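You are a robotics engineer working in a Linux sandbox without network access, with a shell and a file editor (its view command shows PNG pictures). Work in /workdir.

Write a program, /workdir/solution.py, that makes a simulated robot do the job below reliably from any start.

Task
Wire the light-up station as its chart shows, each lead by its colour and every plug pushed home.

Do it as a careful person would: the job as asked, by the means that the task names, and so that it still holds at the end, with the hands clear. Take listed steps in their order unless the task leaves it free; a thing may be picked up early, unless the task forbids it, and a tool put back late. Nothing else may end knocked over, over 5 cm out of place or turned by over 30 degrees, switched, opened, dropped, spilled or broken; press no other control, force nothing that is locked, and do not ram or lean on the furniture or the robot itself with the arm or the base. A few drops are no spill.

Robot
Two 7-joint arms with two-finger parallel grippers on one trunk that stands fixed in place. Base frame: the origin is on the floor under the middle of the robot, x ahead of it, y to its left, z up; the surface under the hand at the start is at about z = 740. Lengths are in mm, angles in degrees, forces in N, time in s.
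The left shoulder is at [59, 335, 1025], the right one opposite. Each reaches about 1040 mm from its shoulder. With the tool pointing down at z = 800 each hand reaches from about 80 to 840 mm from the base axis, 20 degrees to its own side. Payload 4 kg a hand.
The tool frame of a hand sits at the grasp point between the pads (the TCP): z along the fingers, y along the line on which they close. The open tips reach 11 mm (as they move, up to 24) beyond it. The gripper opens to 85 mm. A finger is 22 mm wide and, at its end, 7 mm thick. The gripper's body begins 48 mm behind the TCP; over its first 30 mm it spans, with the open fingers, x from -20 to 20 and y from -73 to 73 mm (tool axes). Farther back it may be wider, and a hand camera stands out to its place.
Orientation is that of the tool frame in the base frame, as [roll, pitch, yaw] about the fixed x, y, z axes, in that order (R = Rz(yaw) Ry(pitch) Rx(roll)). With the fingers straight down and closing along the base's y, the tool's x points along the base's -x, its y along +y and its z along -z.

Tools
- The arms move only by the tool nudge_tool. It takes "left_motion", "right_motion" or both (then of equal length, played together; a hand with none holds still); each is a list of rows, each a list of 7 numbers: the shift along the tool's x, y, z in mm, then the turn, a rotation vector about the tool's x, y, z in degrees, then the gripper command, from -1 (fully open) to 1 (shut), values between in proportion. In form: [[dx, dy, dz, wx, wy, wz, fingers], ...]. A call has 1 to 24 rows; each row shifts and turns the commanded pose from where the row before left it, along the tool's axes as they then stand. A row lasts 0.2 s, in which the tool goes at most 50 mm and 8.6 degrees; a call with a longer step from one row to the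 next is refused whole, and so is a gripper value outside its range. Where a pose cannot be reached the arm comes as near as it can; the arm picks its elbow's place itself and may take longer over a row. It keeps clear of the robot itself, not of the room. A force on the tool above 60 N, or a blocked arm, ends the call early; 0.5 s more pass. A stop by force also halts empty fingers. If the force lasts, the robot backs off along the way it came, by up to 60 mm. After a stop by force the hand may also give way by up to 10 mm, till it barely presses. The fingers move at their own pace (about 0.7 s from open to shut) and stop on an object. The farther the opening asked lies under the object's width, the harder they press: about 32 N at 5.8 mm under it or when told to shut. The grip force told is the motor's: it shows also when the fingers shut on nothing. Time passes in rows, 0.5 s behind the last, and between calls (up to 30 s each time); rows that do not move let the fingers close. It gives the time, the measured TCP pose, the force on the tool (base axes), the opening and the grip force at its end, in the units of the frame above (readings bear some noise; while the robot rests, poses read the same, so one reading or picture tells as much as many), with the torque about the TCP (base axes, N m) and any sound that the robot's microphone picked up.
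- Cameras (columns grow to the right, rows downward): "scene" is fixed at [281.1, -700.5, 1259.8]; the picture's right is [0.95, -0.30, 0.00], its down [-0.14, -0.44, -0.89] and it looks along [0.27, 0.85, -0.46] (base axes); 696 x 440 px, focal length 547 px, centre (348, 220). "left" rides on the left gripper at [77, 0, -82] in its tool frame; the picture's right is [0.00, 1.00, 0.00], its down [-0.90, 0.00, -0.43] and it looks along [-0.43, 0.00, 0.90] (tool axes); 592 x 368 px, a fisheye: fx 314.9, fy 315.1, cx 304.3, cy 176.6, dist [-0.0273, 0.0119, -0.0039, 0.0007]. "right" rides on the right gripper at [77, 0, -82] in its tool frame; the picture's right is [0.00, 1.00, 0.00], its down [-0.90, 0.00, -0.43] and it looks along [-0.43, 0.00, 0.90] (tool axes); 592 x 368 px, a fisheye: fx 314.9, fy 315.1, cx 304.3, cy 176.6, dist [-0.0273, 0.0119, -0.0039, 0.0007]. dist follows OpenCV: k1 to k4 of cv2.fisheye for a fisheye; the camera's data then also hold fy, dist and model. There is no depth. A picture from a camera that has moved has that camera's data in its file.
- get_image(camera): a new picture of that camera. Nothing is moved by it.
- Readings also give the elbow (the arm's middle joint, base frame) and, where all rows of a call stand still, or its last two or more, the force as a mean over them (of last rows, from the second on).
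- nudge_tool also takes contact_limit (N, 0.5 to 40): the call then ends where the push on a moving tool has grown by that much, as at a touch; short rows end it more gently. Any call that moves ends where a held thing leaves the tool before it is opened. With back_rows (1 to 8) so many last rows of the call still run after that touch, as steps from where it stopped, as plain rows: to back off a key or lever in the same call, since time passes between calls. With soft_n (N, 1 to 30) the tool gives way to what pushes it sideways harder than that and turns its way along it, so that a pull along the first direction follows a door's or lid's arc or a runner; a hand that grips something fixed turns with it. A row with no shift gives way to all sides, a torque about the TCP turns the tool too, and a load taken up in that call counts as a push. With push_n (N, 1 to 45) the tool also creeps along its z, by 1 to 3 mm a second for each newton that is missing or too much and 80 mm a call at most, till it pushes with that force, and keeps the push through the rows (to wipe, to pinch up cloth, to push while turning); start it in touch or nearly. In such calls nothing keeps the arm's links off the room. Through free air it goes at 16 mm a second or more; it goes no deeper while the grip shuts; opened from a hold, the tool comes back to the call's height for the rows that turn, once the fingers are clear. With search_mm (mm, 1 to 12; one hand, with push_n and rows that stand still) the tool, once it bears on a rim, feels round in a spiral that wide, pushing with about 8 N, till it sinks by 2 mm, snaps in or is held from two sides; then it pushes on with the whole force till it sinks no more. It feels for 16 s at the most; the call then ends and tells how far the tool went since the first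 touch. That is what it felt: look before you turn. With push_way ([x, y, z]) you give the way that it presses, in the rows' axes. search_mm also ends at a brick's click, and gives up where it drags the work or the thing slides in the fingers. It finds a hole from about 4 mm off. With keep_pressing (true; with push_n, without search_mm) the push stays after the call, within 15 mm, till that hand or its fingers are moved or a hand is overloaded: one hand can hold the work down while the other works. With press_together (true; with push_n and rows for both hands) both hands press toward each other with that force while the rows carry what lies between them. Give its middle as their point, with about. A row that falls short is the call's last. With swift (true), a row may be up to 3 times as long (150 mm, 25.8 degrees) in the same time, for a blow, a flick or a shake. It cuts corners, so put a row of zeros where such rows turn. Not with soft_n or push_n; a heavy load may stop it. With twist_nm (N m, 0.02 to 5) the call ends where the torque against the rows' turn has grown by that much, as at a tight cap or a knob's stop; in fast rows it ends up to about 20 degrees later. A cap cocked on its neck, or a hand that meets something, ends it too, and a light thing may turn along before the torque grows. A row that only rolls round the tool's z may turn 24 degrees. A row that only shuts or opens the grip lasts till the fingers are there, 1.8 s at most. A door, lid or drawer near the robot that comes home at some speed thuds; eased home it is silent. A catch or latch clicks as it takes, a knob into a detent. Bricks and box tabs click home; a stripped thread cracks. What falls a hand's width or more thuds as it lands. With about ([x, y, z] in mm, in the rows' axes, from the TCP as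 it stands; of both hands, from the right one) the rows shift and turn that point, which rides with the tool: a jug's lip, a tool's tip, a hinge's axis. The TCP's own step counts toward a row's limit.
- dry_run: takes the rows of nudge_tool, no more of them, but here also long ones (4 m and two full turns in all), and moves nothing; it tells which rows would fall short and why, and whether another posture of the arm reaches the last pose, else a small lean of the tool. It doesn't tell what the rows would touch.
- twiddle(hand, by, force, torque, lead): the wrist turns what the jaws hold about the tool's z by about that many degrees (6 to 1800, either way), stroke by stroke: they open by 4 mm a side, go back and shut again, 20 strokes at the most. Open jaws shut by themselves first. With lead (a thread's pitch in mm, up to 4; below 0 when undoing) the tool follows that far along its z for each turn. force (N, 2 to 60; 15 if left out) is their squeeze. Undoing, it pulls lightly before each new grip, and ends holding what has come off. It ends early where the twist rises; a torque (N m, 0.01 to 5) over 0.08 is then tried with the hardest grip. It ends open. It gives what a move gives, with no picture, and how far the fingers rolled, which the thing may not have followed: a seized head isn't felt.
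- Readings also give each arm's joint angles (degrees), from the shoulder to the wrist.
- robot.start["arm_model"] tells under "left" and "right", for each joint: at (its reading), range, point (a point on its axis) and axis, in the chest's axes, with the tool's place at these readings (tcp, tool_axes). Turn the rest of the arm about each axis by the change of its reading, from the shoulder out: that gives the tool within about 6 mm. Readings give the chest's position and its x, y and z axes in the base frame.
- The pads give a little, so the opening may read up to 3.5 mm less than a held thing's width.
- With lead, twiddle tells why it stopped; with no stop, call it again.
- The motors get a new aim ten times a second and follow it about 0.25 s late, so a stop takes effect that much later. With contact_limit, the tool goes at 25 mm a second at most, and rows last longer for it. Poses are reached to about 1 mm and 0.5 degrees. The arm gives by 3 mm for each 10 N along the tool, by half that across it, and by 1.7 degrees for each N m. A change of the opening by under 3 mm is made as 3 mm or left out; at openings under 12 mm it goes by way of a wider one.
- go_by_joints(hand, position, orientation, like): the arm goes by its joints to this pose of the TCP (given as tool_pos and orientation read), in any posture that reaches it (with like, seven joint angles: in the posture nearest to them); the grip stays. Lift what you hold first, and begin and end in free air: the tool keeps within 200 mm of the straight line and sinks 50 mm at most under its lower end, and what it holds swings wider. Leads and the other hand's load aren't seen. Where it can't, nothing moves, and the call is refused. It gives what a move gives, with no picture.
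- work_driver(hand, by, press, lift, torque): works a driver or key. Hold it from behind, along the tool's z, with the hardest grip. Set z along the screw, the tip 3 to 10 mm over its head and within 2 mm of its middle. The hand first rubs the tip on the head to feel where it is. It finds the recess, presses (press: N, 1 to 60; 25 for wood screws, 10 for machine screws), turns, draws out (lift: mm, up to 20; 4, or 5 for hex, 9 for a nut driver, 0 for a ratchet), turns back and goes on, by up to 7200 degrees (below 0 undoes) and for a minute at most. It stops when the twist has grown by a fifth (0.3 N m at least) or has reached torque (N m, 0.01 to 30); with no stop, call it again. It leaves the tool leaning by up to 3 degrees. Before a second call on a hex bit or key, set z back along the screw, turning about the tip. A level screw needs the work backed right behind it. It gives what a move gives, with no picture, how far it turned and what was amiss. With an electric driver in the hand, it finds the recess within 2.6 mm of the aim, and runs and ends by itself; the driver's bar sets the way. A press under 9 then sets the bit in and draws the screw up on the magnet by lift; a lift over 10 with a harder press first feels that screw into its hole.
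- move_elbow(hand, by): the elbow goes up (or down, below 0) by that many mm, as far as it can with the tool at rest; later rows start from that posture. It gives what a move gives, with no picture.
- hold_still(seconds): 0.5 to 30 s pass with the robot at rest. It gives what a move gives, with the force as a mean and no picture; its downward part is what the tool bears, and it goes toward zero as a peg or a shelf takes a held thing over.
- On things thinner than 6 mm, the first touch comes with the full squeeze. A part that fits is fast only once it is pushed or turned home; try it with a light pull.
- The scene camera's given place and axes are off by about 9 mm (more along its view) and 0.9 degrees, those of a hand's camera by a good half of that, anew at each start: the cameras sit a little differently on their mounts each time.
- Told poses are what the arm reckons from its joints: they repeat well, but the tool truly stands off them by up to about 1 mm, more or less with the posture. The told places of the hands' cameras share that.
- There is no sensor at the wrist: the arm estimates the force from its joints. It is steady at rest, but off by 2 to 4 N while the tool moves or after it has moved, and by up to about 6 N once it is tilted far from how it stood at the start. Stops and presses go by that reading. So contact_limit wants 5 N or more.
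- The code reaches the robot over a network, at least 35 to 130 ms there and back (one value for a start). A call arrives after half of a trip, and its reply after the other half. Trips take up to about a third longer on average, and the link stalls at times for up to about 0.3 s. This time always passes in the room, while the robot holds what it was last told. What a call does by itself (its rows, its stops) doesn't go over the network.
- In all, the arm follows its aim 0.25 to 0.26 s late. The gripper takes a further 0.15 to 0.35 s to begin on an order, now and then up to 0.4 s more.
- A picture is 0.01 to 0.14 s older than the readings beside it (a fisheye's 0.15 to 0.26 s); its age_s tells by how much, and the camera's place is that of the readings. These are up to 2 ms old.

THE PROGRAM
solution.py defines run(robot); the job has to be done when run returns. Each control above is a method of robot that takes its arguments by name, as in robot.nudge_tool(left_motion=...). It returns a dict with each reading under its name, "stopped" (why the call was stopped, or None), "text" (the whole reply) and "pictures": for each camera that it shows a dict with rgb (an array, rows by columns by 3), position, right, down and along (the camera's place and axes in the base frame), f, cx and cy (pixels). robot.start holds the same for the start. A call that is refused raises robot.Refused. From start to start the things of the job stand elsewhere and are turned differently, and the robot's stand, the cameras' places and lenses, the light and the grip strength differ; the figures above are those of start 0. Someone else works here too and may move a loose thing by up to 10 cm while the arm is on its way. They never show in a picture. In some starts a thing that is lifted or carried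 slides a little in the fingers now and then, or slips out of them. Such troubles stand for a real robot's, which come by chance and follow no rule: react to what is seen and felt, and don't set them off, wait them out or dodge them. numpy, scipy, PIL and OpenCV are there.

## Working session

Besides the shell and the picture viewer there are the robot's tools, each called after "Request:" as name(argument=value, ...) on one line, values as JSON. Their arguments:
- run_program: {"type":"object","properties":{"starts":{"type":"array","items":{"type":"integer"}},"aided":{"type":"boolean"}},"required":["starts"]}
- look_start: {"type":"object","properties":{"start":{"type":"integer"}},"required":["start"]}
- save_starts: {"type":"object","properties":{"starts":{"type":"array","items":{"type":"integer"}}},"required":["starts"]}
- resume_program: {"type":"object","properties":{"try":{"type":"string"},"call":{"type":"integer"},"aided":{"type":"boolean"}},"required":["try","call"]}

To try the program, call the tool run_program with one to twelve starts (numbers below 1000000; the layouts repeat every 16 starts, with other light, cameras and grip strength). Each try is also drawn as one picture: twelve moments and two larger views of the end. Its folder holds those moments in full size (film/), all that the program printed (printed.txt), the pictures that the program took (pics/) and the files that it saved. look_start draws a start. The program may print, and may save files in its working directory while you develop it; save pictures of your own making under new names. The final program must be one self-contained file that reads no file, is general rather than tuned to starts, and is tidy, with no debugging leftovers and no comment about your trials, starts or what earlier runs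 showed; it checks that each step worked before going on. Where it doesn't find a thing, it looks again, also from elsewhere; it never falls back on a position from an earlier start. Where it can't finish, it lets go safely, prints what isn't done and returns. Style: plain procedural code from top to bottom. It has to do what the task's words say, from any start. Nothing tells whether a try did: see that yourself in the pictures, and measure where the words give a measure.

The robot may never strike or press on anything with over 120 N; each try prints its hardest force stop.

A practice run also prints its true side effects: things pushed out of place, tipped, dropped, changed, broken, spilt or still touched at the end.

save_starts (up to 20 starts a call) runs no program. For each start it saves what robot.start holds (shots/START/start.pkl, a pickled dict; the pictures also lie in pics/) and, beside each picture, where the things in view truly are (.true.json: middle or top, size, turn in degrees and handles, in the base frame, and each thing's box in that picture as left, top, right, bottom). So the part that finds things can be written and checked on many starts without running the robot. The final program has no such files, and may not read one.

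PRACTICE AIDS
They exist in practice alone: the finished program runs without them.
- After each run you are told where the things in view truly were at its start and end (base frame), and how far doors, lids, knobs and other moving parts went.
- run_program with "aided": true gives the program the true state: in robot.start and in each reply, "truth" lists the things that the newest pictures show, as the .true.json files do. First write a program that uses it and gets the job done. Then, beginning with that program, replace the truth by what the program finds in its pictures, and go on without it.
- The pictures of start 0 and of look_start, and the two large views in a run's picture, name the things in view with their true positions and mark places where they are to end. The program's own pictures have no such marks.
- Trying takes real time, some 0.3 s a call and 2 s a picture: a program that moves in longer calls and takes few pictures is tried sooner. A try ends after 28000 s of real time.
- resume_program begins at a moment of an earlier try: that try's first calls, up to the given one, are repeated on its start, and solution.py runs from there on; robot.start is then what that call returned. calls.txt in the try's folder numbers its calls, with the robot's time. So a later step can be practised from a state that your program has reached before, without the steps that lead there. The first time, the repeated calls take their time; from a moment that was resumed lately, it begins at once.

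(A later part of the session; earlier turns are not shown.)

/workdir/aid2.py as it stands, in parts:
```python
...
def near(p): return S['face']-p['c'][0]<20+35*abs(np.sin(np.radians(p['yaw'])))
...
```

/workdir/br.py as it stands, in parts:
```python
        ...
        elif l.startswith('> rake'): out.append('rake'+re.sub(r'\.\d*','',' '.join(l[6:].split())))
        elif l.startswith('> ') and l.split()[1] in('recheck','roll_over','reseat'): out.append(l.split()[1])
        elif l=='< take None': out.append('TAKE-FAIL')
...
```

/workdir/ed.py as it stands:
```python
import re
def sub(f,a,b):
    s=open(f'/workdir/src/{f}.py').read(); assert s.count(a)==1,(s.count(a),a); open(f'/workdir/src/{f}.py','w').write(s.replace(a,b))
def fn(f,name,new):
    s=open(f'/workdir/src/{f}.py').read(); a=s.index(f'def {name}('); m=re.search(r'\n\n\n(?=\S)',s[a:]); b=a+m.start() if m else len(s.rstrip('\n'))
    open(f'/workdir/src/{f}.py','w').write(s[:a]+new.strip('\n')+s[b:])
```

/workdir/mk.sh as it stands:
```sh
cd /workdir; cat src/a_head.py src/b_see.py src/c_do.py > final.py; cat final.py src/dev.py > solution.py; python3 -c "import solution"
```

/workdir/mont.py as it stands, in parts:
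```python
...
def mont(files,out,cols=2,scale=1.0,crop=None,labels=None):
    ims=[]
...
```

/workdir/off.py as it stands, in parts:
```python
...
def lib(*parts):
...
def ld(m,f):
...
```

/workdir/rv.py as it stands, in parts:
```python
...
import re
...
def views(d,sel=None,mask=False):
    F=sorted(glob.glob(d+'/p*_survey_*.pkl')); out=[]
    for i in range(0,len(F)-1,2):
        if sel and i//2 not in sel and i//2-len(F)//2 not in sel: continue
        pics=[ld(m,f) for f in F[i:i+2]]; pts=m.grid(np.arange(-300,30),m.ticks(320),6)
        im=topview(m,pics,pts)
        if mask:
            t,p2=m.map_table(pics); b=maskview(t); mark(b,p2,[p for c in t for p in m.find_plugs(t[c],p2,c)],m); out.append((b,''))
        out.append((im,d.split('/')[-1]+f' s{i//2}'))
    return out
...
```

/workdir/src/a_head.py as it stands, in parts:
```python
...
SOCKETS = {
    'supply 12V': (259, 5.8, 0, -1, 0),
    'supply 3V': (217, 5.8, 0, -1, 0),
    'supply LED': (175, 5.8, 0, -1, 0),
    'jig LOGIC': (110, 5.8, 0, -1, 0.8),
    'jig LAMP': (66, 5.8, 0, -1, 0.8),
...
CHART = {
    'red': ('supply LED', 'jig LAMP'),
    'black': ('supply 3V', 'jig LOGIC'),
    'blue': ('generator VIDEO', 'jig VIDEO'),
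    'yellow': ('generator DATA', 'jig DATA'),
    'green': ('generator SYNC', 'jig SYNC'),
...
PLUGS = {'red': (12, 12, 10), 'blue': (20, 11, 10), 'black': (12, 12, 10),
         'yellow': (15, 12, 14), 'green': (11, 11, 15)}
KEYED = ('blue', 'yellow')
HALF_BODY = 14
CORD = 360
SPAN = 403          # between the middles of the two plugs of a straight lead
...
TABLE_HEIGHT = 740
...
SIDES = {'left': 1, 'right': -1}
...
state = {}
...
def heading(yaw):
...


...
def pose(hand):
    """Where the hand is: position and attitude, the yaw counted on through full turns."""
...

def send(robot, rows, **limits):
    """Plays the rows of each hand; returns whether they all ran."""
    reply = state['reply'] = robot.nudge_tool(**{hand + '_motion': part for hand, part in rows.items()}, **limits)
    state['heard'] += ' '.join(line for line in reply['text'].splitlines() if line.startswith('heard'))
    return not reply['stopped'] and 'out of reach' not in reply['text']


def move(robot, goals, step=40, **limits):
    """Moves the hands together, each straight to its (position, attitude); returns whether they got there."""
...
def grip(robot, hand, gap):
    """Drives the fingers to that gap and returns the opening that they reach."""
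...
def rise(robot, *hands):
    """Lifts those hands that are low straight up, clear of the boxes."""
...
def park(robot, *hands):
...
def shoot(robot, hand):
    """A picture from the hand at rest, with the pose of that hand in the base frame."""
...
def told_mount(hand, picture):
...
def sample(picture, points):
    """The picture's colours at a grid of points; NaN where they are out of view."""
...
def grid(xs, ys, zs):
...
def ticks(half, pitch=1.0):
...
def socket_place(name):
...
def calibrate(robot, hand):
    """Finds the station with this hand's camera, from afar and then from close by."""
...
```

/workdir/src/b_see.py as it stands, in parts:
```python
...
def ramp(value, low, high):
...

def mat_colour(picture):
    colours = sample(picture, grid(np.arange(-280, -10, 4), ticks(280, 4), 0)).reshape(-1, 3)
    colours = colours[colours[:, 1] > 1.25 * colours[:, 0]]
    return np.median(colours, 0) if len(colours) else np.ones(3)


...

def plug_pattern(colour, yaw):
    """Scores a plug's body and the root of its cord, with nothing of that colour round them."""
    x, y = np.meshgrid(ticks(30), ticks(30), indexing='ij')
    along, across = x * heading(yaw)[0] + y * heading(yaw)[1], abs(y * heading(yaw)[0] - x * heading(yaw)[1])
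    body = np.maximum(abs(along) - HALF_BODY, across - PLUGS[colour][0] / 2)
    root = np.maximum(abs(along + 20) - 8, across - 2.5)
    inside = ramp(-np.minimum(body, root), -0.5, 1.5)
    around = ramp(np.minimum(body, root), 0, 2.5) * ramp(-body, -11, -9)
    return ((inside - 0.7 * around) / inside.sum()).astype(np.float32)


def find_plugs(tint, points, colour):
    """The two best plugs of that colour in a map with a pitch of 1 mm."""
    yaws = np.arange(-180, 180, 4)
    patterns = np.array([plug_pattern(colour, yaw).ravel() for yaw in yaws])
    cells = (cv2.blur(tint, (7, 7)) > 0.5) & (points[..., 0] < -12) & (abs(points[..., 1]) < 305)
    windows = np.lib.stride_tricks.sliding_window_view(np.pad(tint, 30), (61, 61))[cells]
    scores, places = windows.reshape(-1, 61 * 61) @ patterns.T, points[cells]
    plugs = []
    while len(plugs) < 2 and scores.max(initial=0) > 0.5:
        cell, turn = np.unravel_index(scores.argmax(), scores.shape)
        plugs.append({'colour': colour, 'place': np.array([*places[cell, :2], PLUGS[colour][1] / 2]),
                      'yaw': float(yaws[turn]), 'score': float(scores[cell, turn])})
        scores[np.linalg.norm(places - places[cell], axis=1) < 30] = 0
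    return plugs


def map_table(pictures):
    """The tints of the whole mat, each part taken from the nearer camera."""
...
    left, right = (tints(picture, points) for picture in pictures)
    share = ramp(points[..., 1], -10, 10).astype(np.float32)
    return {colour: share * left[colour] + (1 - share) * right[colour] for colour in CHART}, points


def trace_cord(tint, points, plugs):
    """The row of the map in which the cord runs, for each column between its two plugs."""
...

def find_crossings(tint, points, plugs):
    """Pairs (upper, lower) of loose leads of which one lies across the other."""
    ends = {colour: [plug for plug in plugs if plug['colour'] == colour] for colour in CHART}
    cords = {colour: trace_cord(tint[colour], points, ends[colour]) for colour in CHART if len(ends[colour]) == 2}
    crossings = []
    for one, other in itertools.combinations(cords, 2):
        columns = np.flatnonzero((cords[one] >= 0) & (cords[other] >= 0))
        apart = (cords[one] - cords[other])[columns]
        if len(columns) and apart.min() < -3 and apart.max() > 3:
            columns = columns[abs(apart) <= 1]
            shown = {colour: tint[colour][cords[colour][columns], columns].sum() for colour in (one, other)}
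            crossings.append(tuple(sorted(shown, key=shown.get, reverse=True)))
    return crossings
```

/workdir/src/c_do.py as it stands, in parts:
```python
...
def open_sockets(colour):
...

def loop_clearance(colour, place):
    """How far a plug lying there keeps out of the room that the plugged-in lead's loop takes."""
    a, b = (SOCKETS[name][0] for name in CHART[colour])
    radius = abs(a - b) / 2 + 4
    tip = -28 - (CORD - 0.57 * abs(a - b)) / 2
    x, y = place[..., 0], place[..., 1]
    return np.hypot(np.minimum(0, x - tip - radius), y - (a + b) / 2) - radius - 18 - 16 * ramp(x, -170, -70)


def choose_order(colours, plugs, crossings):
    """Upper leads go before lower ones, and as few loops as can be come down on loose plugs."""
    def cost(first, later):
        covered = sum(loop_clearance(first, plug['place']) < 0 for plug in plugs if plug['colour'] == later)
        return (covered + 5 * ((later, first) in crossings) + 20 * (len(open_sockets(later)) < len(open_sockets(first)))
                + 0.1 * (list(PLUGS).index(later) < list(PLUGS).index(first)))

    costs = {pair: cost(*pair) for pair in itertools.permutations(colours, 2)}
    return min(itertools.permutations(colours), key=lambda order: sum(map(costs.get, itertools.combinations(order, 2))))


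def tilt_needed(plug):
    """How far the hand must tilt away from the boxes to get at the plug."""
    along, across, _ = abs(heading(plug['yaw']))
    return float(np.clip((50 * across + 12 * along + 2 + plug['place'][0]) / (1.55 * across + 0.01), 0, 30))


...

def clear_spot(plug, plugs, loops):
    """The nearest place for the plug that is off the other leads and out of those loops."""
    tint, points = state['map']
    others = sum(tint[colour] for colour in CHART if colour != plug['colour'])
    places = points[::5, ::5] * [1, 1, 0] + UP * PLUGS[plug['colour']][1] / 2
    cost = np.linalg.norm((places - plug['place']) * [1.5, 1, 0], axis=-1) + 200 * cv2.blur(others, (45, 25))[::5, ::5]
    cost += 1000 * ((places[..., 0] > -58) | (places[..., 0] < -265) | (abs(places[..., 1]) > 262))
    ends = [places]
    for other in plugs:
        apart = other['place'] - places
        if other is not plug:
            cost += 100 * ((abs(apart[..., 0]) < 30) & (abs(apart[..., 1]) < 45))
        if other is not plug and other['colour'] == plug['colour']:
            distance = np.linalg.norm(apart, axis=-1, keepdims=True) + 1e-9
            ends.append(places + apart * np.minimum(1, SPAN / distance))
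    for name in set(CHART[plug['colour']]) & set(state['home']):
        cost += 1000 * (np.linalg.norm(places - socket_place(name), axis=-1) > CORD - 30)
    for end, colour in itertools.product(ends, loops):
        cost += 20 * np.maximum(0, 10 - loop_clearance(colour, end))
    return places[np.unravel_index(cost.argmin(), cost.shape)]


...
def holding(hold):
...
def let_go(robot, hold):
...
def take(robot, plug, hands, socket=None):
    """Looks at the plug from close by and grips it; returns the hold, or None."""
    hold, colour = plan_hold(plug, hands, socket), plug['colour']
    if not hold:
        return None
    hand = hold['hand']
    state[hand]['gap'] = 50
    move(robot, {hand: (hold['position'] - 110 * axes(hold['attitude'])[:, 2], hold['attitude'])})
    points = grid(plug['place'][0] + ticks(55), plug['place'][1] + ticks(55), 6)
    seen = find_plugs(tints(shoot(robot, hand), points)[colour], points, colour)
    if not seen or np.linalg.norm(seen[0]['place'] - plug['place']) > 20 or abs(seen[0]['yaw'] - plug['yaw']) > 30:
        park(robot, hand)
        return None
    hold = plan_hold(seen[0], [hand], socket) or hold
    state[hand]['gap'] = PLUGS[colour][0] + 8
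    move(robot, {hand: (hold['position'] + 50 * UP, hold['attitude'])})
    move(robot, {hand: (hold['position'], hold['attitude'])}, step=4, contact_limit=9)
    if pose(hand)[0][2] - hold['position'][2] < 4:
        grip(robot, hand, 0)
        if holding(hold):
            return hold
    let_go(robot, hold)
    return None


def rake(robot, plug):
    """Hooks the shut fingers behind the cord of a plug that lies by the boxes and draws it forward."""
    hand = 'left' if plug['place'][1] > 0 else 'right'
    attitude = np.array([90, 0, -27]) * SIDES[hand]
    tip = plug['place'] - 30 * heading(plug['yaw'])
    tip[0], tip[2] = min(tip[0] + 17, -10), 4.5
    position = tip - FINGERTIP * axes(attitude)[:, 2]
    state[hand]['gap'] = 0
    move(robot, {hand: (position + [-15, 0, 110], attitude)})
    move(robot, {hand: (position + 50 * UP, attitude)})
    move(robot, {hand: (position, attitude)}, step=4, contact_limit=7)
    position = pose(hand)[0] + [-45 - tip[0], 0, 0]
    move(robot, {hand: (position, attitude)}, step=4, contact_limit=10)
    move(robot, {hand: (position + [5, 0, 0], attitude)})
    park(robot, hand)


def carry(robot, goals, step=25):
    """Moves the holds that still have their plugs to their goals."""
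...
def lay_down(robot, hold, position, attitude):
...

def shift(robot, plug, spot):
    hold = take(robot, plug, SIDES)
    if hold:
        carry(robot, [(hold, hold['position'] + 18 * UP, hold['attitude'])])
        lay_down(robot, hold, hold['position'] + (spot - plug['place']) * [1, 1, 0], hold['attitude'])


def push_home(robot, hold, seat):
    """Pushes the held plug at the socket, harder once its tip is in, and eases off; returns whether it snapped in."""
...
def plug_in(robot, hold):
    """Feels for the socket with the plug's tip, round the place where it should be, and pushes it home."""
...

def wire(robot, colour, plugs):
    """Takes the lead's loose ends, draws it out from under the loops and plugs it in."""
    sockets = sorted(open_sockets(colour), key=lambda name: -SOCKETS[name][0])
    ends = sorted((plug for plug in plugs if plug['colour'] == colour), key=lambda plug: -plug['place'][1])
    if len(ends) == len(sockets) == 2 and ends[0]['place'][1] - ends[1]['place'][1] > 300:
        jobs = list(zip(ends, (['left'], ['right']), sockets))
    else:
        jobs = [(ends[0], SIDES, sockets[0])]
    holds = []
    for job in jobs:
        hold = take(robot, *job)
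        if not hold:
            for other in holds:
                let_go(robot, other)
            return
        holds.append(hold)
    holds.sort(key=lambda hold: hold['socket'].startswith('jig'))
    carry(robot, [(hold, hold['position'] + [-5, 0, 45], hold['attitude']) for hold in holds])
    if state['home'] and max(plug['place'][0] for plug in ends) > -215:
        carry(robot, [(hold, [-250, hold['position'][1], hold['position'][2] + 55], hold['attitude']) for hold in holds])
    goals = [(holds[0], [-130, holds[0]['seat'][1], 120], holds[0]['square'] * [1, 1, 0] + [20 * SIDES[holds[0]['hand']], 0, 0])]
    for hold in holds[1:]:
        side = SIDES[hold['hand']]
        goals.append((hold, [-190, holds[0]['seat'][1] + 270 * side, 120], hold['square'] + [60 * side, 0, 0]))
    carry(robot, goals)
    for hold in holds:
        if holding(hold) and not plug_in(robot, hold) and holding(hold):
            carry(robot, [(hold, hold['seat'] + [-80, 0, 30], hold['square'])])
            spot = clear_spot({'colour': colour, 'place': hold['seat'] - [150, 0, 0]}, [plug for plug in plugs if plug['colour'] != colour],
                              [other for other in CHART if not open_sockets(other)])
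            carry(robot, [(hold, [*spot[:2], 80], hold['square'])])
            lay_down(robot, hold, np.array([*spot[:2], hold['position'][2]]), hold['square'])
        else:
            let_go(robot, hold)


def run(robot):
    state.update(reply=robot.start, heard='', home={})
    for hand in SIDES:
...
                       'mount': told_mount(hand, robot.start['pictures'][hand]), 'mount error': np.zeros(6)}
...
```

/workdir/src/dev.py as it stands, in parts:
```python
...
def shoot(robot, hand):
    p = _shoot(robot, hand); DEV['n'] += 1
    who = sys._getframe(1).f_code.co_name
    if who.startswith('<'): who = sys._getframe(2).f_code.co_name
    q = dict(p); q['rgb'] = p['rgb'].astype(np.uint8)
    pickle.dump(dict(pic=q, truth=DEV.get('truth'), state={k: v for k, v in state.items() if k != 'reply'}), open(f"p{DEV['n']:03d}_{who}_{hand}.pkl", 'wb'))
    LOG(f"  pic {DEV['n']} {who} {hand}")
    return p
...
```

View /workdir/v/a.png

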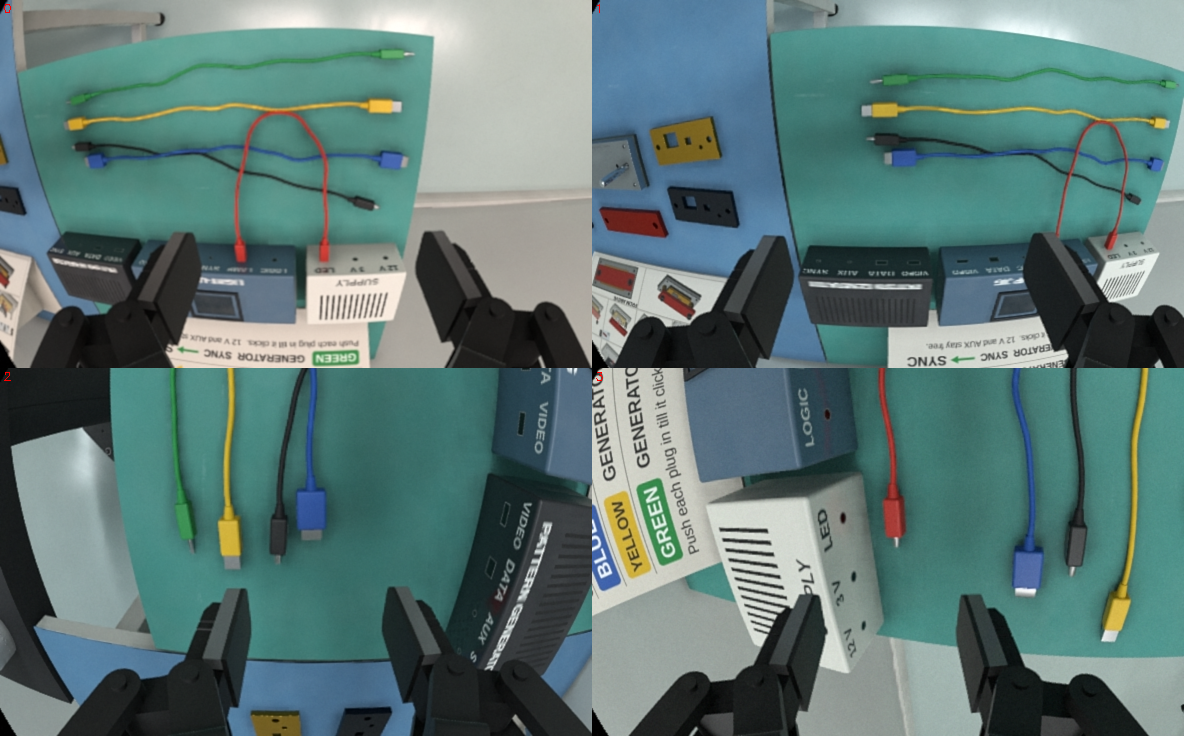

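```bash
cd /workdir; python3 - <<'E'
from ed import *
s=open('src/b_see.py').read()
a=s.index('def mat_colour'); b=s.index('def plug_pattern')
s=s[:a]+'''def top_view(picture, points):
    """The picture on a grid over the table, its colours in proportion to those of the mat around."""
    colours = sample(picture, grid(np.arange(-280, -10, 4), ticks(280, 4), 0)).reshape(-1, 3)
    colours = colours[colours[:, 1] > 1.25 * colours[:, 0]]
    mat = np.median(colours, 0) if len(colours) else np.ones(3)
    view = np.nan_to_num((sample(picture, points) + 2) / (mat + 2), nan=1)
    light = np.where(points[..., 0] < 0, view[..., 1], 1)
    light = cv2.medianBlur(np.clip(100 * light, 45, 160).astype(np.uint8), 51) / 100
    return (view / light[..., None]).astype(np.float32)


def tints(view):
    """How much each point of a top view looks like each lead, from 0 to 1."""
    red, green, blue = np.moveaxis(np.log(view), -1, 0)
    warm, cool = red - green, blue - green
    return {'red': ramp(warm, 0.8, 1.2) * ramp(cool, -0.6, -0.35),
            'blue': ramp(cool, 0.2, 0.45),
            'black': (ramp(warm - green, 0.45, 0.8) * ramp(warm, -0.08, 0.1) * ramp(-warm, -0.9, -0.65)
                      * ramp(-green, 0.25, 0.45) * ramp(-abs(cool), -0.3, -0.18)),
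            'yellow': ramp(-cool, 0.35, 0.65) * ramp(warm, 0.2, 0.45) * ramp(-warm, -1.3, -1.05),
            'green': ramp(-cool, 0.1, 0.28) * ramp(-warm, -0.25, -0.05)}


'''+s[b:]
open('src/b_see.py','w').write(s)
fn('b_see','find_plugs','''
def find_plugs(tint, points, colour):
    """The plugs of that colour that lie on the table, best first, in a map with a pitch of 1 mm."""
    width, height, tip = PLUGS[colour]
    yaws = np.arange(-180, 180, 4)
    patterns = np.array([plug_pattern(colour, yaw).ravel() for yaw in yaws])
    cells = (cv2.blur(tint, (7, 7)) > 0.5) & (points[..., 0] < -8) & (abs(points[..., 1]) < 305)
    windows = np.lib.stride_tricks.sliding_window_view(np.pad(tint, 30), (61, 61))[cells]
    scores, places = windows.reshape(-1, 61 * 61) @ patterns.T, points[cells]
    plugs = []
    while scores.max(initial=0) > 0.5:
        cell, turn = np.unravel_index(scores.argmax(), scores.shape)
        if places[cell, 0] + (HALF_BODY + tip) * heading(yaws[turn])[0] < 2:
            plugs.append({'colour': colour, 'place': np.array([*places[cell, :2], height / 2]),
                          'yaw': float(yaws[turn]), 'score': float(scores[cell, turn])})
        scores[np.linalg.norm(places - places[cell], axis=1) < 30] = 0
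    return plugs
''')
fn('b_see','map_table','''
def map_table(pictures):
    """A top view of the whole mat, each part taken from the nearer camera."""
    points = grid(np.arange(-330, 0), ticks(330), 6)
    left, right = (top_view(picture, points) for picture in pictures)
    share = ramp(points[..., 1:2], -10, 10).astype(np.float32)
    return share * left + (1 - share) * right, points
''')
fn('b_see','find_crossings','''
def find_crossings(view, tint, points, plugs):
    """Pairs (upper, lower) of loose leads of which one lies across the other: the upper one's colour shows there."""
    ends = {colour: [plug for plug in plugs if plug['colour'] == colour] for colour in CHART}
    cords = {colour: trace_cord(tint[colour], points, ends[colour]) for colour in CHART if len(ends[colour]) == 2}
    crossings = []
    for one, other in itertools.combinations(cords, 2):
        shared = np.flatnonzero((cords[one] >= 0) & (cords[other] >= 0))
        apart = (cords[one] - cords[other])[shared]
        if len(shared) and apart.min() < -3 and apart.max() > 3:
            there = shared[abs(apart) <= 1]
            unlike = {}
            for colour in (one, other):
                usual = np.median(view[cords[colour][shared], shared], 0)
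                unlike[colour] = np.linalg.norm(view[cords[colour][there], there] - usual, axis=1).max()
            crossings.append(tuple(sorted(unlike, key=unlike.get)))
    return crossings
''')
fn('c_do','survey','''
def survey(robot, x, y, z):
    """Looks down on the mat with both hands; returns the loose plugs and how their leads cross."""
    rise(robot, *SIDES)
    for hand in SIDES:
        state[hand]['gap'] = 85
    move(robot, {hand: ([x, y * side, z], [0, 0, 0]) for hand, side in SIDES.items()})
    view, points = map_table([shoot(robot, hand) for hand in SIDES])
    park(robot, *SIDES)
    tint, plugs = tints(view), []
    for colour in CHART:
        seen, loose = find_plugs(tint[colour], points, colour), len(open_sockets(colour))
        plugs += seen[:loose]
        if any(plug['score'] > 0.75 for plug in seen[loose:]):
            state['doubted'] |= set(CHART[colour]) & set(state['home'])
    state['map'] = tint, points
    return plugs, find_crossings(view, tint, points, plugs)
''')
fn('c_do','loop_clearance','''
def loop_clearance(colour, place):
    """How far a plug lying there keeps out of the room that the plugged-in lead's loop takes."""
    a, b = (SOCKETS[name][0] for name in CHART[colour])
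    radius = abs(a - b) / 2 + 4
    tip = -37 - (CORD - 0.57 * abs(a - b)) / 2
    x, y = place[..., 0], place[..., 1]
    room = 12 + 12 * ramp(x, -185, -140) + 10 * ramp(x, -110, -70)
    return np.hypot(np.minimum(0, x - tip - radius), y - (a + b) / 2) - radius - room


def finger_clearance(plug, place, plugs):
    """How far the fingers keep off the plugs of other leads when they take the plug from there."""
    clearance = np.full(place.shape[:-1], 99.0)
    for other in plugs:
        if other['colour'] != plug['colour']:
            apart = other['place'] - place
            beside = (PLUGS[plug['colour']][0] + PLUGS[other['colour']][0]) / 2 + 12
            clearance = np.minimum(clearance, np.maximum(abs(apart @ heading(plug['yaw'])) - 38,
                                                         abs(apart @ heading(plug['yaw'] + 90)) - beside))
    for spot in state['bad spots']:
        clearance = np.minimum(clearance, np.linalg.norm(place - spot, axis=-1) - 15)
    return clearance
''')
sub('c_do',"(50 * across + 12 * along + 2 +","(52 * across + 12 * along + 2 +")
fn('c_do','clear_spot','''
def trouble(plug, place, plugs, order, margin):
    """By how many mm the plug, lying there, is too near to other plugs or to the loops made before its turn."""
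    loops = [colour for colour in CHART if not open_sockets(colour)] + list(order[:order.index(plug['colour'])])
    clearances = [loop_clearance(colour, place) for colour in loops] + [finger_clearance(plug, place, plugs)]
    return sum(np.clip(margin - clearance, 0, 40) for clearance in clearances)


def clear_spot(plug, plugs, order):
    """The best place to put the plug, minding where that drags its other end; and what is gained by it."""
    tint, points = state['map']
    cords = sum(tint[colour] for colour in CHART if colour != plug['colour'])
    places = points[::5, ::5] * [1, 1, 0] + UP * plug['place'][2]
    cost = np.linalg.norm((places - plug['place']) * [1.5, 1, 0], axis=-1) + 300 * cv2.blur(cords, (45, 17))[::5, ::5]
    cost += 1e4 * ((places[..., 0] > -45) | (places[..., 0] < -268) | (abs(places[..., 1]) > 265))
    for name in set(CHART[plug['colour']]) & set(state['home']):
        cost += 1e4 * (np.linalg.norm(places - socket_place(name), axis=-1) > CORD - 10)
    ends = [(plug, places)]
    for other in plugs:
        if other is not plug and other['colour'] == plug['colour']:
            apart = other['place'] - places
            distance = np.linalg.norm(apart, axis=-1) + 1e-9
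            ends.append((other, places + apart * np.minimum(1, SPAN / distance)[..., None]))
            cost += 3 * np.maximum(0, SPAN - 20 - distance)
    for end, place in ends:
        cost += 20 * (trouble(end, place, plugs, order, 8) - trouble(end, end['place'], plugs, order, 8))
    return places[np.unravel_index(cost.argmin(), cost.shape)], -cost.min()


def choose_shift(plugs, order):
    """The plug and place that best ease a lead that lies badly, or None."""
    badly = {plug['colour'] for plug in plugs if trouble(plug, plug['place'], plugs, order, 0) > 0}
    options = [(plug, *clear_spot(plug, plugs, order)) for plug in plugs
               if plug['colour'] in badly and finger_clearance(plug, plug['place'], plugs) >= 0]
    options = [option for option in options if option[2] > 0]
    return max(options, key=lambda option: option[2])[:2] if options else None
''')
sub('c_do',"tints(shoot(robot, hand), points)[colour]","tints(top_view(shoot(robot, hand), points))[colour]")
sub('c_do',"""    if not seen or np.linalg.norm(seen[0]['place'] - plug['place']) > 20 or abs(seen[0]['yaw'] - plug['yaw']) > 30:
""","""    seen = [near for near in seen if np.linalg.norm(near['place'] - plug['place']) < 20 and abs(near['yaw'] - plug['yaw']) < 30]
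    if not seen:
""")
sub('c_do',"""            return hold
    let_go(robot, hold)
""","""            return hold
    state['bad spots'].append(seen[0]['place'])
    let_go(robot, hold)
""")
sub('c_do',"[-45 - tip[0], 0, 0]","[-40 - tip[0], 0, 0]")
sub('c_do',"""def shift(robot""",'''def put_back(robot, hold, plugs):
    """Lays a plug that is still held on a clear part of the mat."""
    position, attitude = state[hold['hand']]['aim']
    position = np.array([min(position[0], -90), position[1], max(position[2], 80)])
    carry(robot, [(hold, position, attitude)])
    colour = hold['colour']
    plug = {'colour': colour, 'place': position * [1, 1, 0], 'yaw': attitude[0]}
    spot = clear_spot(plug, [other for other in plugs if other['colour'] != colour], [colour])[0]
    carry(robot, [(hold, [*spot[:2], 80], attitude)])
    lay_down(robot, hold, np.array([*spot[:2], hold['position'][2]]), attitude)


def shift(robot''')
s=open('src/c_do.py').read()
s=s[:s.index('def wire')]+'''def wire(robot, colour, plugs):
    """Takes the lead's loose ends, draws it out from under the loops and plugs it in."""
    sockets = sorted(open_sockets(colour), key=lambda name: -SOCKETS[name][0])
    ends = sorted((plug for plug in plugs if plug['colour'] == colour), key=lambda plug: -plug['place'][1])
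    if len(ends) == 2 and ends[0]['place'][1] - ends[1]['place'][1] > 280:
        jobs = list(zip(ends, (['left'], ['right']), sockets))
    else:
        jobs = [(ends[0], SIDES, sockets[0 if ends[0]['place'][1] > 0 else -1])]
    holds = []
    for job in jobs:
        hold = take(robot, *job)
        if not hold:
            for other in holds:
                let_go(robot, other)
            return
        holds.append(hold)
    holds.sort(key=lambda hold: hold['socket'].startswith('jig'))
    carry(robot, [(hold, hold['position'] + [-5, 0, 45], hold['attitude']) for hold in holds])
    if len(holds) == 2 and state['home'] and max(plug['place'][0] for plug in ends) > -215:
        carry(robot, [(hold, [-250, hold['position'][1], hold['position'][2] + 55], hold['attitude']) for hold in holds])
    if not all(map(holding, holds)):
        for hold in sorted(holds, key=holding):
            put_back(robot, hold, plugs) if holding(hold) else let_go(robot, hold)
        return
    first, side = holds[0], SIDES[holds[0]['hand']]
    goals = [(first, [-130, first['seat'][1], 120], first['square'] + [20 * side, 0, 0])]
    goals += [(hold, [-190, first['seat'][1] - 270 * side, 120], hold['square'] - [60 * side, 0, 0]) for hold in holds[1:]]
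    carry(robot, goals)
    for hold in holds:
        if holding(hold) and not plug_in(robot, hold) and holding(hold):
            put_back(robot, hold, plugs)
        else:
            let_go(robot, hold)


def recheck(robot, socket, plugs):
    """Grips a plug that may have been pulled loose and presses it home; forgets the socket if it is not there."""
    hold = state['home'].pop(socket)
    hand, seat, square = hold['hand'], hold['seat'], hold['square']
    state[hand]['gap'] = PLUGS[hold['colour']][0] + 9
    move(robot, {hand: (seat + [-3, 0, 80], square)})
    move(robot, {hand: (seat + [-3, 0, 0], square)}, step=5, contact_limit=9)
    grip(robot, hand, 0)
    if holding(hold):
        if push_home(robot, hold, seat - [3, 0, 0]) or abs(pose(hand)[0][0] - seat[0] + 3) < 2 or plug_in(robot, hold):
            state['home'][socket] = hold
        elif holding(hold):
            return put_back(robot, hold, plugs)
    let_go(robot, hold)


def run(robot):
    state.update({'reply': robot.start, 'heard': '', 'home': {}, 'doubted': set(), 'bad spots': []})
    for hand in SIDES:
        state[hand] = {'station': np.array([660, 0, TABLE_HEIGHT, 0.0]), 'aim': (None, np.zeros(3)), 'gap': 85,
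                       'mount': told_mount(hand, robot.start['pictures'][hand]), 'mount error': np.zeros(6)}
        state[hand]['aim'] = pose(hand)
    park(robot, *SIDES)
    for hand in SIDES:
        found = calibrate(robot, hand)
        park(robot, hand)
        if not found:
            print('Nothing is wired: the sockets were not found.')
            return
    tries, shifts, rechecks = dict.fromkeys(CHART, 0), 0, 0
    while True:
        for viewpoint in SURVEY_VIEWS:
            plugs, crossings = survey(robot, *viewpoint)
            if len(plugs) + len(state['home']) == 2 * len(CHART):
                break
        if state['doubted'] and rechecks < 3:
            rechecks += 1
            for socket in sorted(state['doubted'] & set(state['home'])):
                recheck(robot, socket, plugs)
            state['doubted'] = set()
            continue
        colours = [colour for colour in CHART if tries[colour] < 5 and any(plug['colour'] == colour for plug in plugs)]
        if not colours:
            break
        plugs = [plug for plug in plugs if plug['colour'] in colours]
        order = choose_order(colours, plugs, crossings)
        cramped = [plug for plug in plugs if tilt_needed(plug) > (6 if plug['colour'] in KEYED or tries[plug['colour']] else 16)]
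        easing = choose_shift(plugs, order)
        if shifts < 15 and (cramped or easing):
            shifts += 1
            rake(robot, cramped[0]) if cramped else shift(robot, *easing)
        else:
            tries[order[0]] += 1
            state['bad spots'] = []
            wire(robot, order[0], plugs)
    missing = [f'{colour} to {name}' for colour in CHART for name in open_sockets(colour)]
    print('Not plugged in: ' + ', '.join(missing) if missing else 'All five leads are plugged in.')
'''
open('src/c_do.py','w').write(s)
sub('a_head',"""    state['heard'] += ' '.join(line for line in reply['text'].splitlines() if line.startswith('heard'))
""","""    heard = ' '.join(line for line in reply['text'].splitlines() if line.startswith('heard'))
    state['heard'] += heard
    if 'pop' in heard:
        state['doubted'] |= set(state['home'])
""")
sub('a_head',"""UP = np""","""SURVEY_VIEWS = ((-200, 150, 275), (-150, 190, 215), (-260, 140, 320))
UP = np""")
sub('dev',"rake=1,","rake=1, recheck=1, put_back=1,")
sub('dev',"if k != 'reply'","if k not in ('reply', 'map')")
s=open('rv.py').read()
s=s.replace("t,p2=m.map_table(pics);","vw,p2=m.map_table(pics); t=m.tints(vw);")
open('rv.py','w').write(s)
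s=open('br.py').read().replace("'recheck',","'recheck','put_back',"); open('br.py','w').write(s)
E
sh mk.sh
cat > t2.py <<'E'
from off import *
m=lib('a_head','b_see','c_do')
for d in sorted(x for a in sys.argv[1:] for x in glob.glob(a)):
    F=sorted(glob.glob(d+'/p*_survey_*.pkl')+glob.glob(d+'/p*_run_*.pkl'))
    for i in range(0,min(len(F)-1,10),2):
        pics=[ld(m,f) for f in F[i:i+2]]; m.state.setdefault('home',{}); m.state['bad spots']=[]
        v,pts=m.map_table(pics); t=m.tints(v); S={c:m.find_plugs(t[c],pts,c) for c in t}; plugs=[p for c in t for p in S[c][:len(m.open_sockets(c))]]; m.state['map']=t,pts
        cr=m.find_crossings(v,t,pts,plugs); o=m.choose_order({p['colour'] for p in plugs},plugs,cr); e=m.choose_shift(plugs,o)
        print(d[5:],i//2,' '.join(c[:3]+':'+','.join(f"{p['score']*100:.0f}" for p in S[c]) for c in t),cr,''.join(c[:3]+' ' for c in o),e and (e[0]['colour'],e[0]['place'][:2],e[1][:2]))
E
python3 t2.py 'runs/011*' 'runs/014*'
```

```text
011_start0 0 red:89,87 blu:95,94 bla:95,89 yel:96,96 gre:96,95 [('blue', 'black')] blu red bla yel gre  ('black', array([-153., -133.]), array([-155., -165.]))
011_start4 0 red:94,90 blu:92,91 bla:95,95 yel:95,94 gre:95,95 [('blue', 'red')] blu bla red yel gre  ('red', array([ -54., -139.]), array([-220., -105.]))
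014_start0 0 red:88,87 blu:94,94 bla:95,90 yel:96,95 gre:96,95 [('blue', 'black')] blu red bla yel gre  ('black', array([-154., -134.]), array([-155., -165.]))
014_start0 1 red:88,87 blu:95,94 bla:94,93,55 yel:96,95 gre:95,95 [('black', 'blue')] red bla blu yel gre  ('blue', array([-122.,  166.]), array([-205.,  145.]))
014_start0 2 red:87,87 blu:95,94 bla:93,89 yel:96,95 gre:95,95 [('blue', 'black')] red blu bla yel gre  None
014_start0 3 red: blu:95,94 bla:92,91 yel:96,95 gre:95,95 [('blue', 'black')] blu bla yel gre  None
014_start0 4 red: blu:95,94 bla:92,91 yel:96,95 gre:95,95 [('blue', 'black')] blu bla yel gre  None
014_start1 0 red:87,82 blu:95,94 bla:95,94 yel:96,96 gre:95,95 [] red blu bla yel gre  ('black', array([-144.,  198.]), array([-150.,  210.]))
014_start1 1 red:85,82 blu:94,94 bla:94,94 yel:96,95 gre:96,95 [] red blu bla yel gre  ('black', array([-144.,  198.]), array([-150.,  210.]))
014_start1 2 red:89,82 blu:94,94 bla:95,94 yel:96,96 gre:95,95 [] red blu bla yel gre  ('black', array([-144.,  197.]), array([-150.,  210.]))
014_start1 3 red:89,89 blu:94,94 bla:95,94 yel:96,95 gre:96,95 [] red blu bla yel gre  ('black', array([-144.,  197.]), array([-150.,  210.]))
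014_start1 4 red: blu:94,94 bla:95,93 yel:96,94 gre:96,96 [] blu bla yel gre  ('black', array([-143.,  198.]), array([-150.,  210.]))
014_start2 0 red:87,84 blu:94,93 bla:94,94 yel:96,96 gre:95,95 [] blu red bla yel gre  None
014_start2 1 red:88,84 blu: bla:95,85 yel:96,96 gre:96,95 [] red bla yel gre  None
014_start2 2 red: blu: bla:95,94 yel:96,96 gre:96,95 [] bla yel gre  None
014_start2 3 red: blu: bla: yel:95,95 gre:95,95 [] yel gre  None
014_start2 4 red: blu: bla: yel: gre:96,95 [] gre  None
```

```bash
cd /workdir; cat > t3.py <<'E'
from off import *
np.set_printoptions(precision=2,suppress=True,linewidth=200)
m=lib('a_head','b_see','c_do'); ims=[]
for d,i,cols in (('runs/014_start0',2,('blue','black')),('runs/014_start0',0,('blue','black')),('runs/011_start4',0,('blue','red'))):
    F=sorted(glob.glob(d+'/p*_survey_*.pkl')+glob.glob(d+'/p*_run_*.pkl')); pics=[ld(m,f) for f in F[i:i+2]]
    v,pts=m.map_table(pics); t=m.tints(v); im=np.clip(v*[77,140,131],0,255).astype(np.uint8)[...,::-1].copy(); K=5
    big=cv2.resize(im,None,fx=K,fy=K,interpolation=cv2.INTER_CUBIC)
    for c in cols:
        r=m.trace_cord(t[c],pts,m.find_plugs(t[c],pts,c)[:2])
        for j in range(0,len(r),2):
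            if r[j]>=0: cv2.circle(big,(j*K+2,r[j]*K+2),1,(255,255,255) if c!='blue' else (0,255,255),-1)
    y0=175 if i==2 or d[-1]=='0' else 205
    ims.append(big[y0*K:(y0+60)*K,230*K:520*K])
mont(ims,'v/a.png',1,1.0)
E
python3 t3.py
```

```text
(no output)
```

View /workdir/v/a.png

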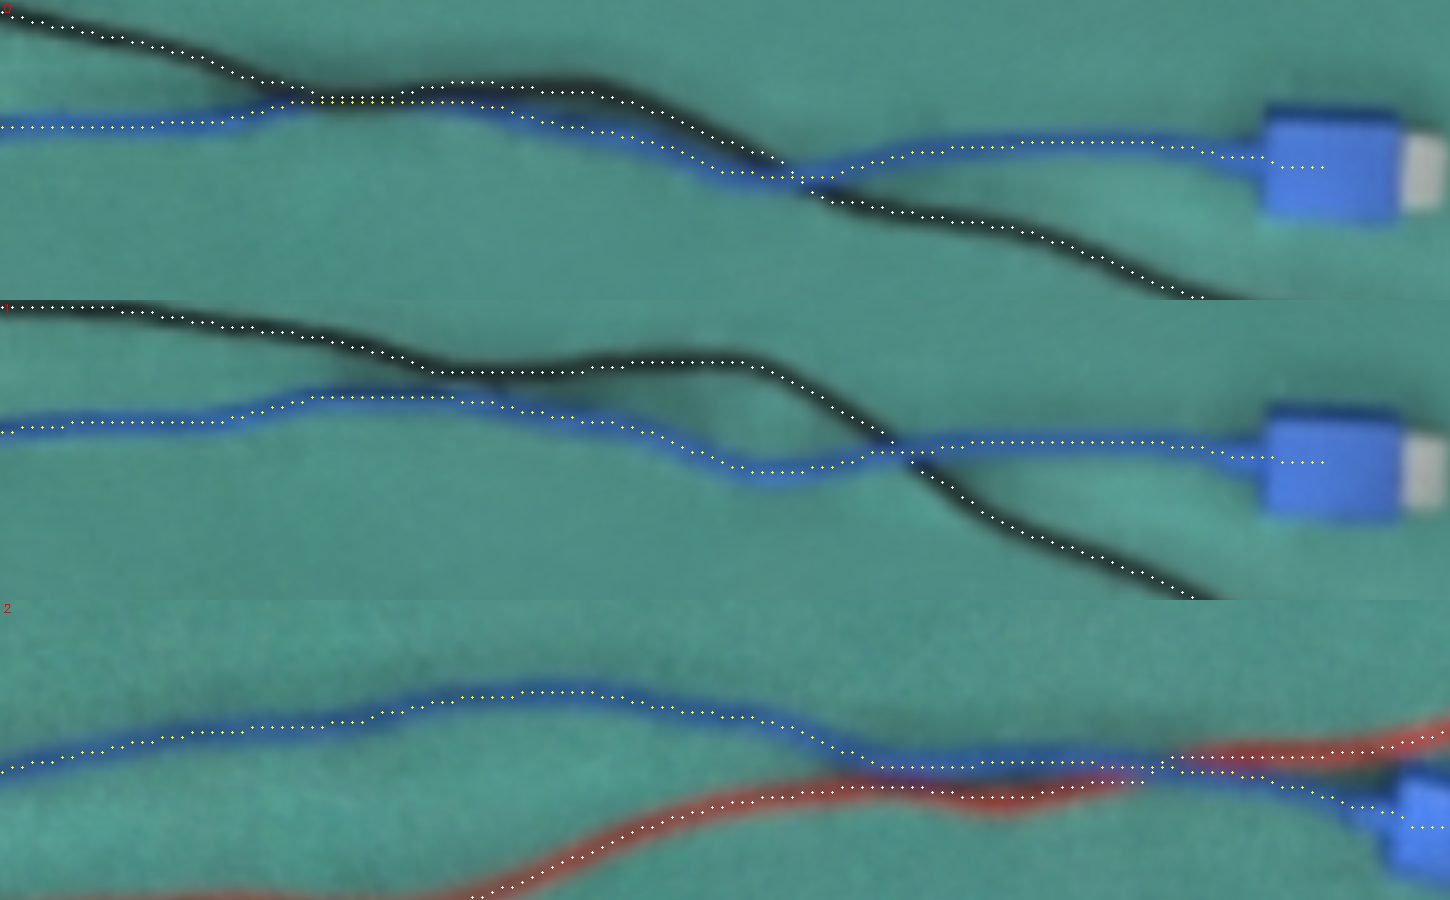

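```bash
cd /workdir; python3 - <<'E'
from ed import *
fn('b_see','find_crossings','''
def find_crossings(view, tint, points, plugs):
    """Pairs (upper, lower) of loose leads of which one lies across the other: the upper one's colour shows there."""
    ends = {colour: [plug for plug in plugs if plug['colour'] == colour] for colour in CHART}
    cords = {colour: trace_cord(tint[colour], points, ends[colour]) for colour in CHART if len(ends[colour]) == 2}
    crossings = []
    for pair in itertools.combinations(cords, 2):
        shared = np.flatnonzero((cords[pair[0]] >= 0) & (cords[pair[1]] >= 0))
        if len(shared) < 20:
            continue
        apart = (cords[pair[0]] - cords[pair[1]])[shared]
        sides = np.sign(apart)
        middle = np.argmax(abs(2 * np.cumsum(sides) - sides - sides.sum()) - 0.01 * abs(apart))
        if abs(apart[middle]) < 5:
            there = shared[max(0, middle - 4):middle + 5]
            unlike = {}
            for colour in pair:
                usual = np.median(view[cords[colour][shared], shared], 0)
                change = np.log(view[cords[colour][there], there] / usual)
                unlike[colour] = np.linalg.norm(change - 0.7 * change.mean(1, keepdims=True), axis=1).max()
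            crossings.append(tuple(sorted(pair, key=unlike.get)))
    return crossings
''')
sub('c_do',"12 + 12 * ramp(x, -185, -140) + 10 * ramp(x, -110, -70)","12 + 6 * ramp(x, -185, -160) + 14 * ramp(x, -120, -85)")
fn('c_do','choose_order','''
def choose_order(colours, plugs, crossings):
    """Half-done leads first, upper leads before lower ones, and as little shifting out of the loops' way as can be."""
    done = [colour for colour in CHART if not open_sockets(colour)]
    slides = ticks(90, 10)

    def effort(colour, earlier):
        places = np.array([plug['place'] for plug in plugs if plug['colour'] == colour])[:, None] + grid(0, slides, 0)
        covered = np.any([abs(places[..., 1]) > 268] + [loop_clearance(loop, places) < 0 for loop in done + list(earlier)], 0)
        to_front = (covered * (50 + 3 * np.maximum(0, places[..., 0] + 210))).sum(0)
        return ((to_front + abs(slides) + 30 * (slides != 0)).min()
                + sum(500 * ((colour, other) in crossings) + 2000 * (len(open_sockets(colour)) < len(open_sockets(other)))
                      + 5 * (list(PLUGS).index(colour) < list(PLUGS).index(other)) for other in earlier))

    return min(itertools.permutations(colours), key=lambda order: sum(effort(colour, order[:i]) for i, colour in enumerate(order)))
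''')
sub('c_do',"""    cost += 1e4 * ((places""","""    passed = np.cumsum(cv2.blur(cords, (45, 1)), 0)[::5, ::5]
    cost += 50 * abs(passed - passed[np.argmin(abs(places[:, 0, 0] - plug['place'][0]))])
    cost += 1e4 * ((places""")
E
sh mk.sh; time python3 t2.py 'runs/011*' 'runs/014*'
```

```text
011_start0 0 red:89,87 blu:95,94 bla:95,89 yel:96,96 gre:96,95 [('blue', 'black')] blu red bla yel gre  ('black', array([-153., -133.]), array([-155., -160.]))
011_start4 0 red:94,90 blu:92,91 bla:95,95 yel:95,94 gre:95,95 [('blue', 'red')] blu red bla yel gre  ('red', array([ -54., -139.]), array([ -55., -260.]))
014_start0 0 red:88,87 blu:94,94 bla:95,90 yel:96,95 gre:96,95 [('blue', 'black')] blu red bla yel gre  ('black', array([-154., -134.]), array([-155., -160.]))
014_start0 1 red:88,87 blu:95,94 bla:94,93,55 yel:96,95 gre:95,95 [('blue', 'black')] blu red bla yel gre  None
014_start0 2 red:87,87 blu:95,94 bla:93,89 yel:96,95 gre:95,95 [('blue', 'black')] red blu bla yel gre  None
014_start0 3 red: blu:95,94 bla:92,91 yel:96,95 gre:95,95 [('blue', 'black')] blu bla yel gre  None
014_start0 4 red: blu:95,94 bla:92,91 yel:96,95 gre:95,95 [('blue', 'black')] blu bla yel gre  None
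014_start1 0 red:87,82 blu:95,94 bla:95,94 yel:96,96 gre:95,95 [] red blu bla yel gre  None
014_start1 1 red:85,82 blu:94,94 bla:94,94 yel:96,95 gre:96,95 [] red blu bla yel gre  None
014_start1 2 red:89,82 blu:94,94 bla:95,94 yel:96,96 gre:95,95 [] red blu bla yel gre  None
014_start1 3 red:89,89 blu:94,94 bla:95,94 yel:96,95 gre:96,95 [] red blu bla yel gre  None
014_start1 4 red: blu:94,94 bla:95,93 yel:96,94 gre:96,96 [] blu bla yel gre  None
014_start2 0 red:87,84 blu:94,93 bla:94,94 yel:96,96 gre:95,95 [] blu red bla yel gre  None
014_start2 1 red:88,84 blu: bla:95,85 yel:96,96 gre:96,95 [] red bla yel gre  None
014_start2 2 red: blu: bla:95,94 yel:96,96 gre:96,95 [] bla yel gre  None
014_start2 3 red: blu: bla: yel:95,95 gre:95,95 [] yel gre  None
014_start2 4 red: blu: bla: yel: gre:96,95 [] gre  None
real	0m4.366s
user	0m7.372s
sys	0m0.323s
```

```bash
cd /workdir; python3 - <<'E'
from ed import *
sub('c_do',"""    cost = np.linalg.norm((places - plug['place']) * [1.5, 1, 0], axis=-1) + 300 * cv2.blur(cords, (45, 17))[::5, ::5]
""","""    way = np.linalg.norm((places - plug['place']) * [1.5, 1, 0], axis=-1)
    cost = way + way ** 2 / 100
""")
sub('c_do',"""        cost += 20 * (trouble(end, place, plugs, order, 8) - trouble(end, end['place'], plugs, order, 8))
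""","""        cost += 20 * (trouble(end, place, plugs, order, 6) - trouble(end, end['place'], plugs, order, 6))
        cells = np.clip((place - points[0, 0])[..., :2].astype(int), 0, np.array(cords.shape) - 1)
        cost += 400 * cv2.blur(cords, (45, 17))[cells[..., 0], cells[..., 1]]
""")
E
sh mk.sh; python3 t2.py 'runs/011*'
```

```text
011_start0 0 red:89,87 blu:95,94 bla:95,89 yel:96,96 gre:96,95 [('blue', 'black')] blu red bla yel gre  ('black', array([-153., -133.]), array([-155., -160.]))
011_start4 0 red:94,90 blu:92,91 bla:95,95 yel:95,94 gre:95,95 [('blue', 'red')] blu red bla yel gre  ('red', array([ -54., -139.]), array([ -55., -170.]))
```

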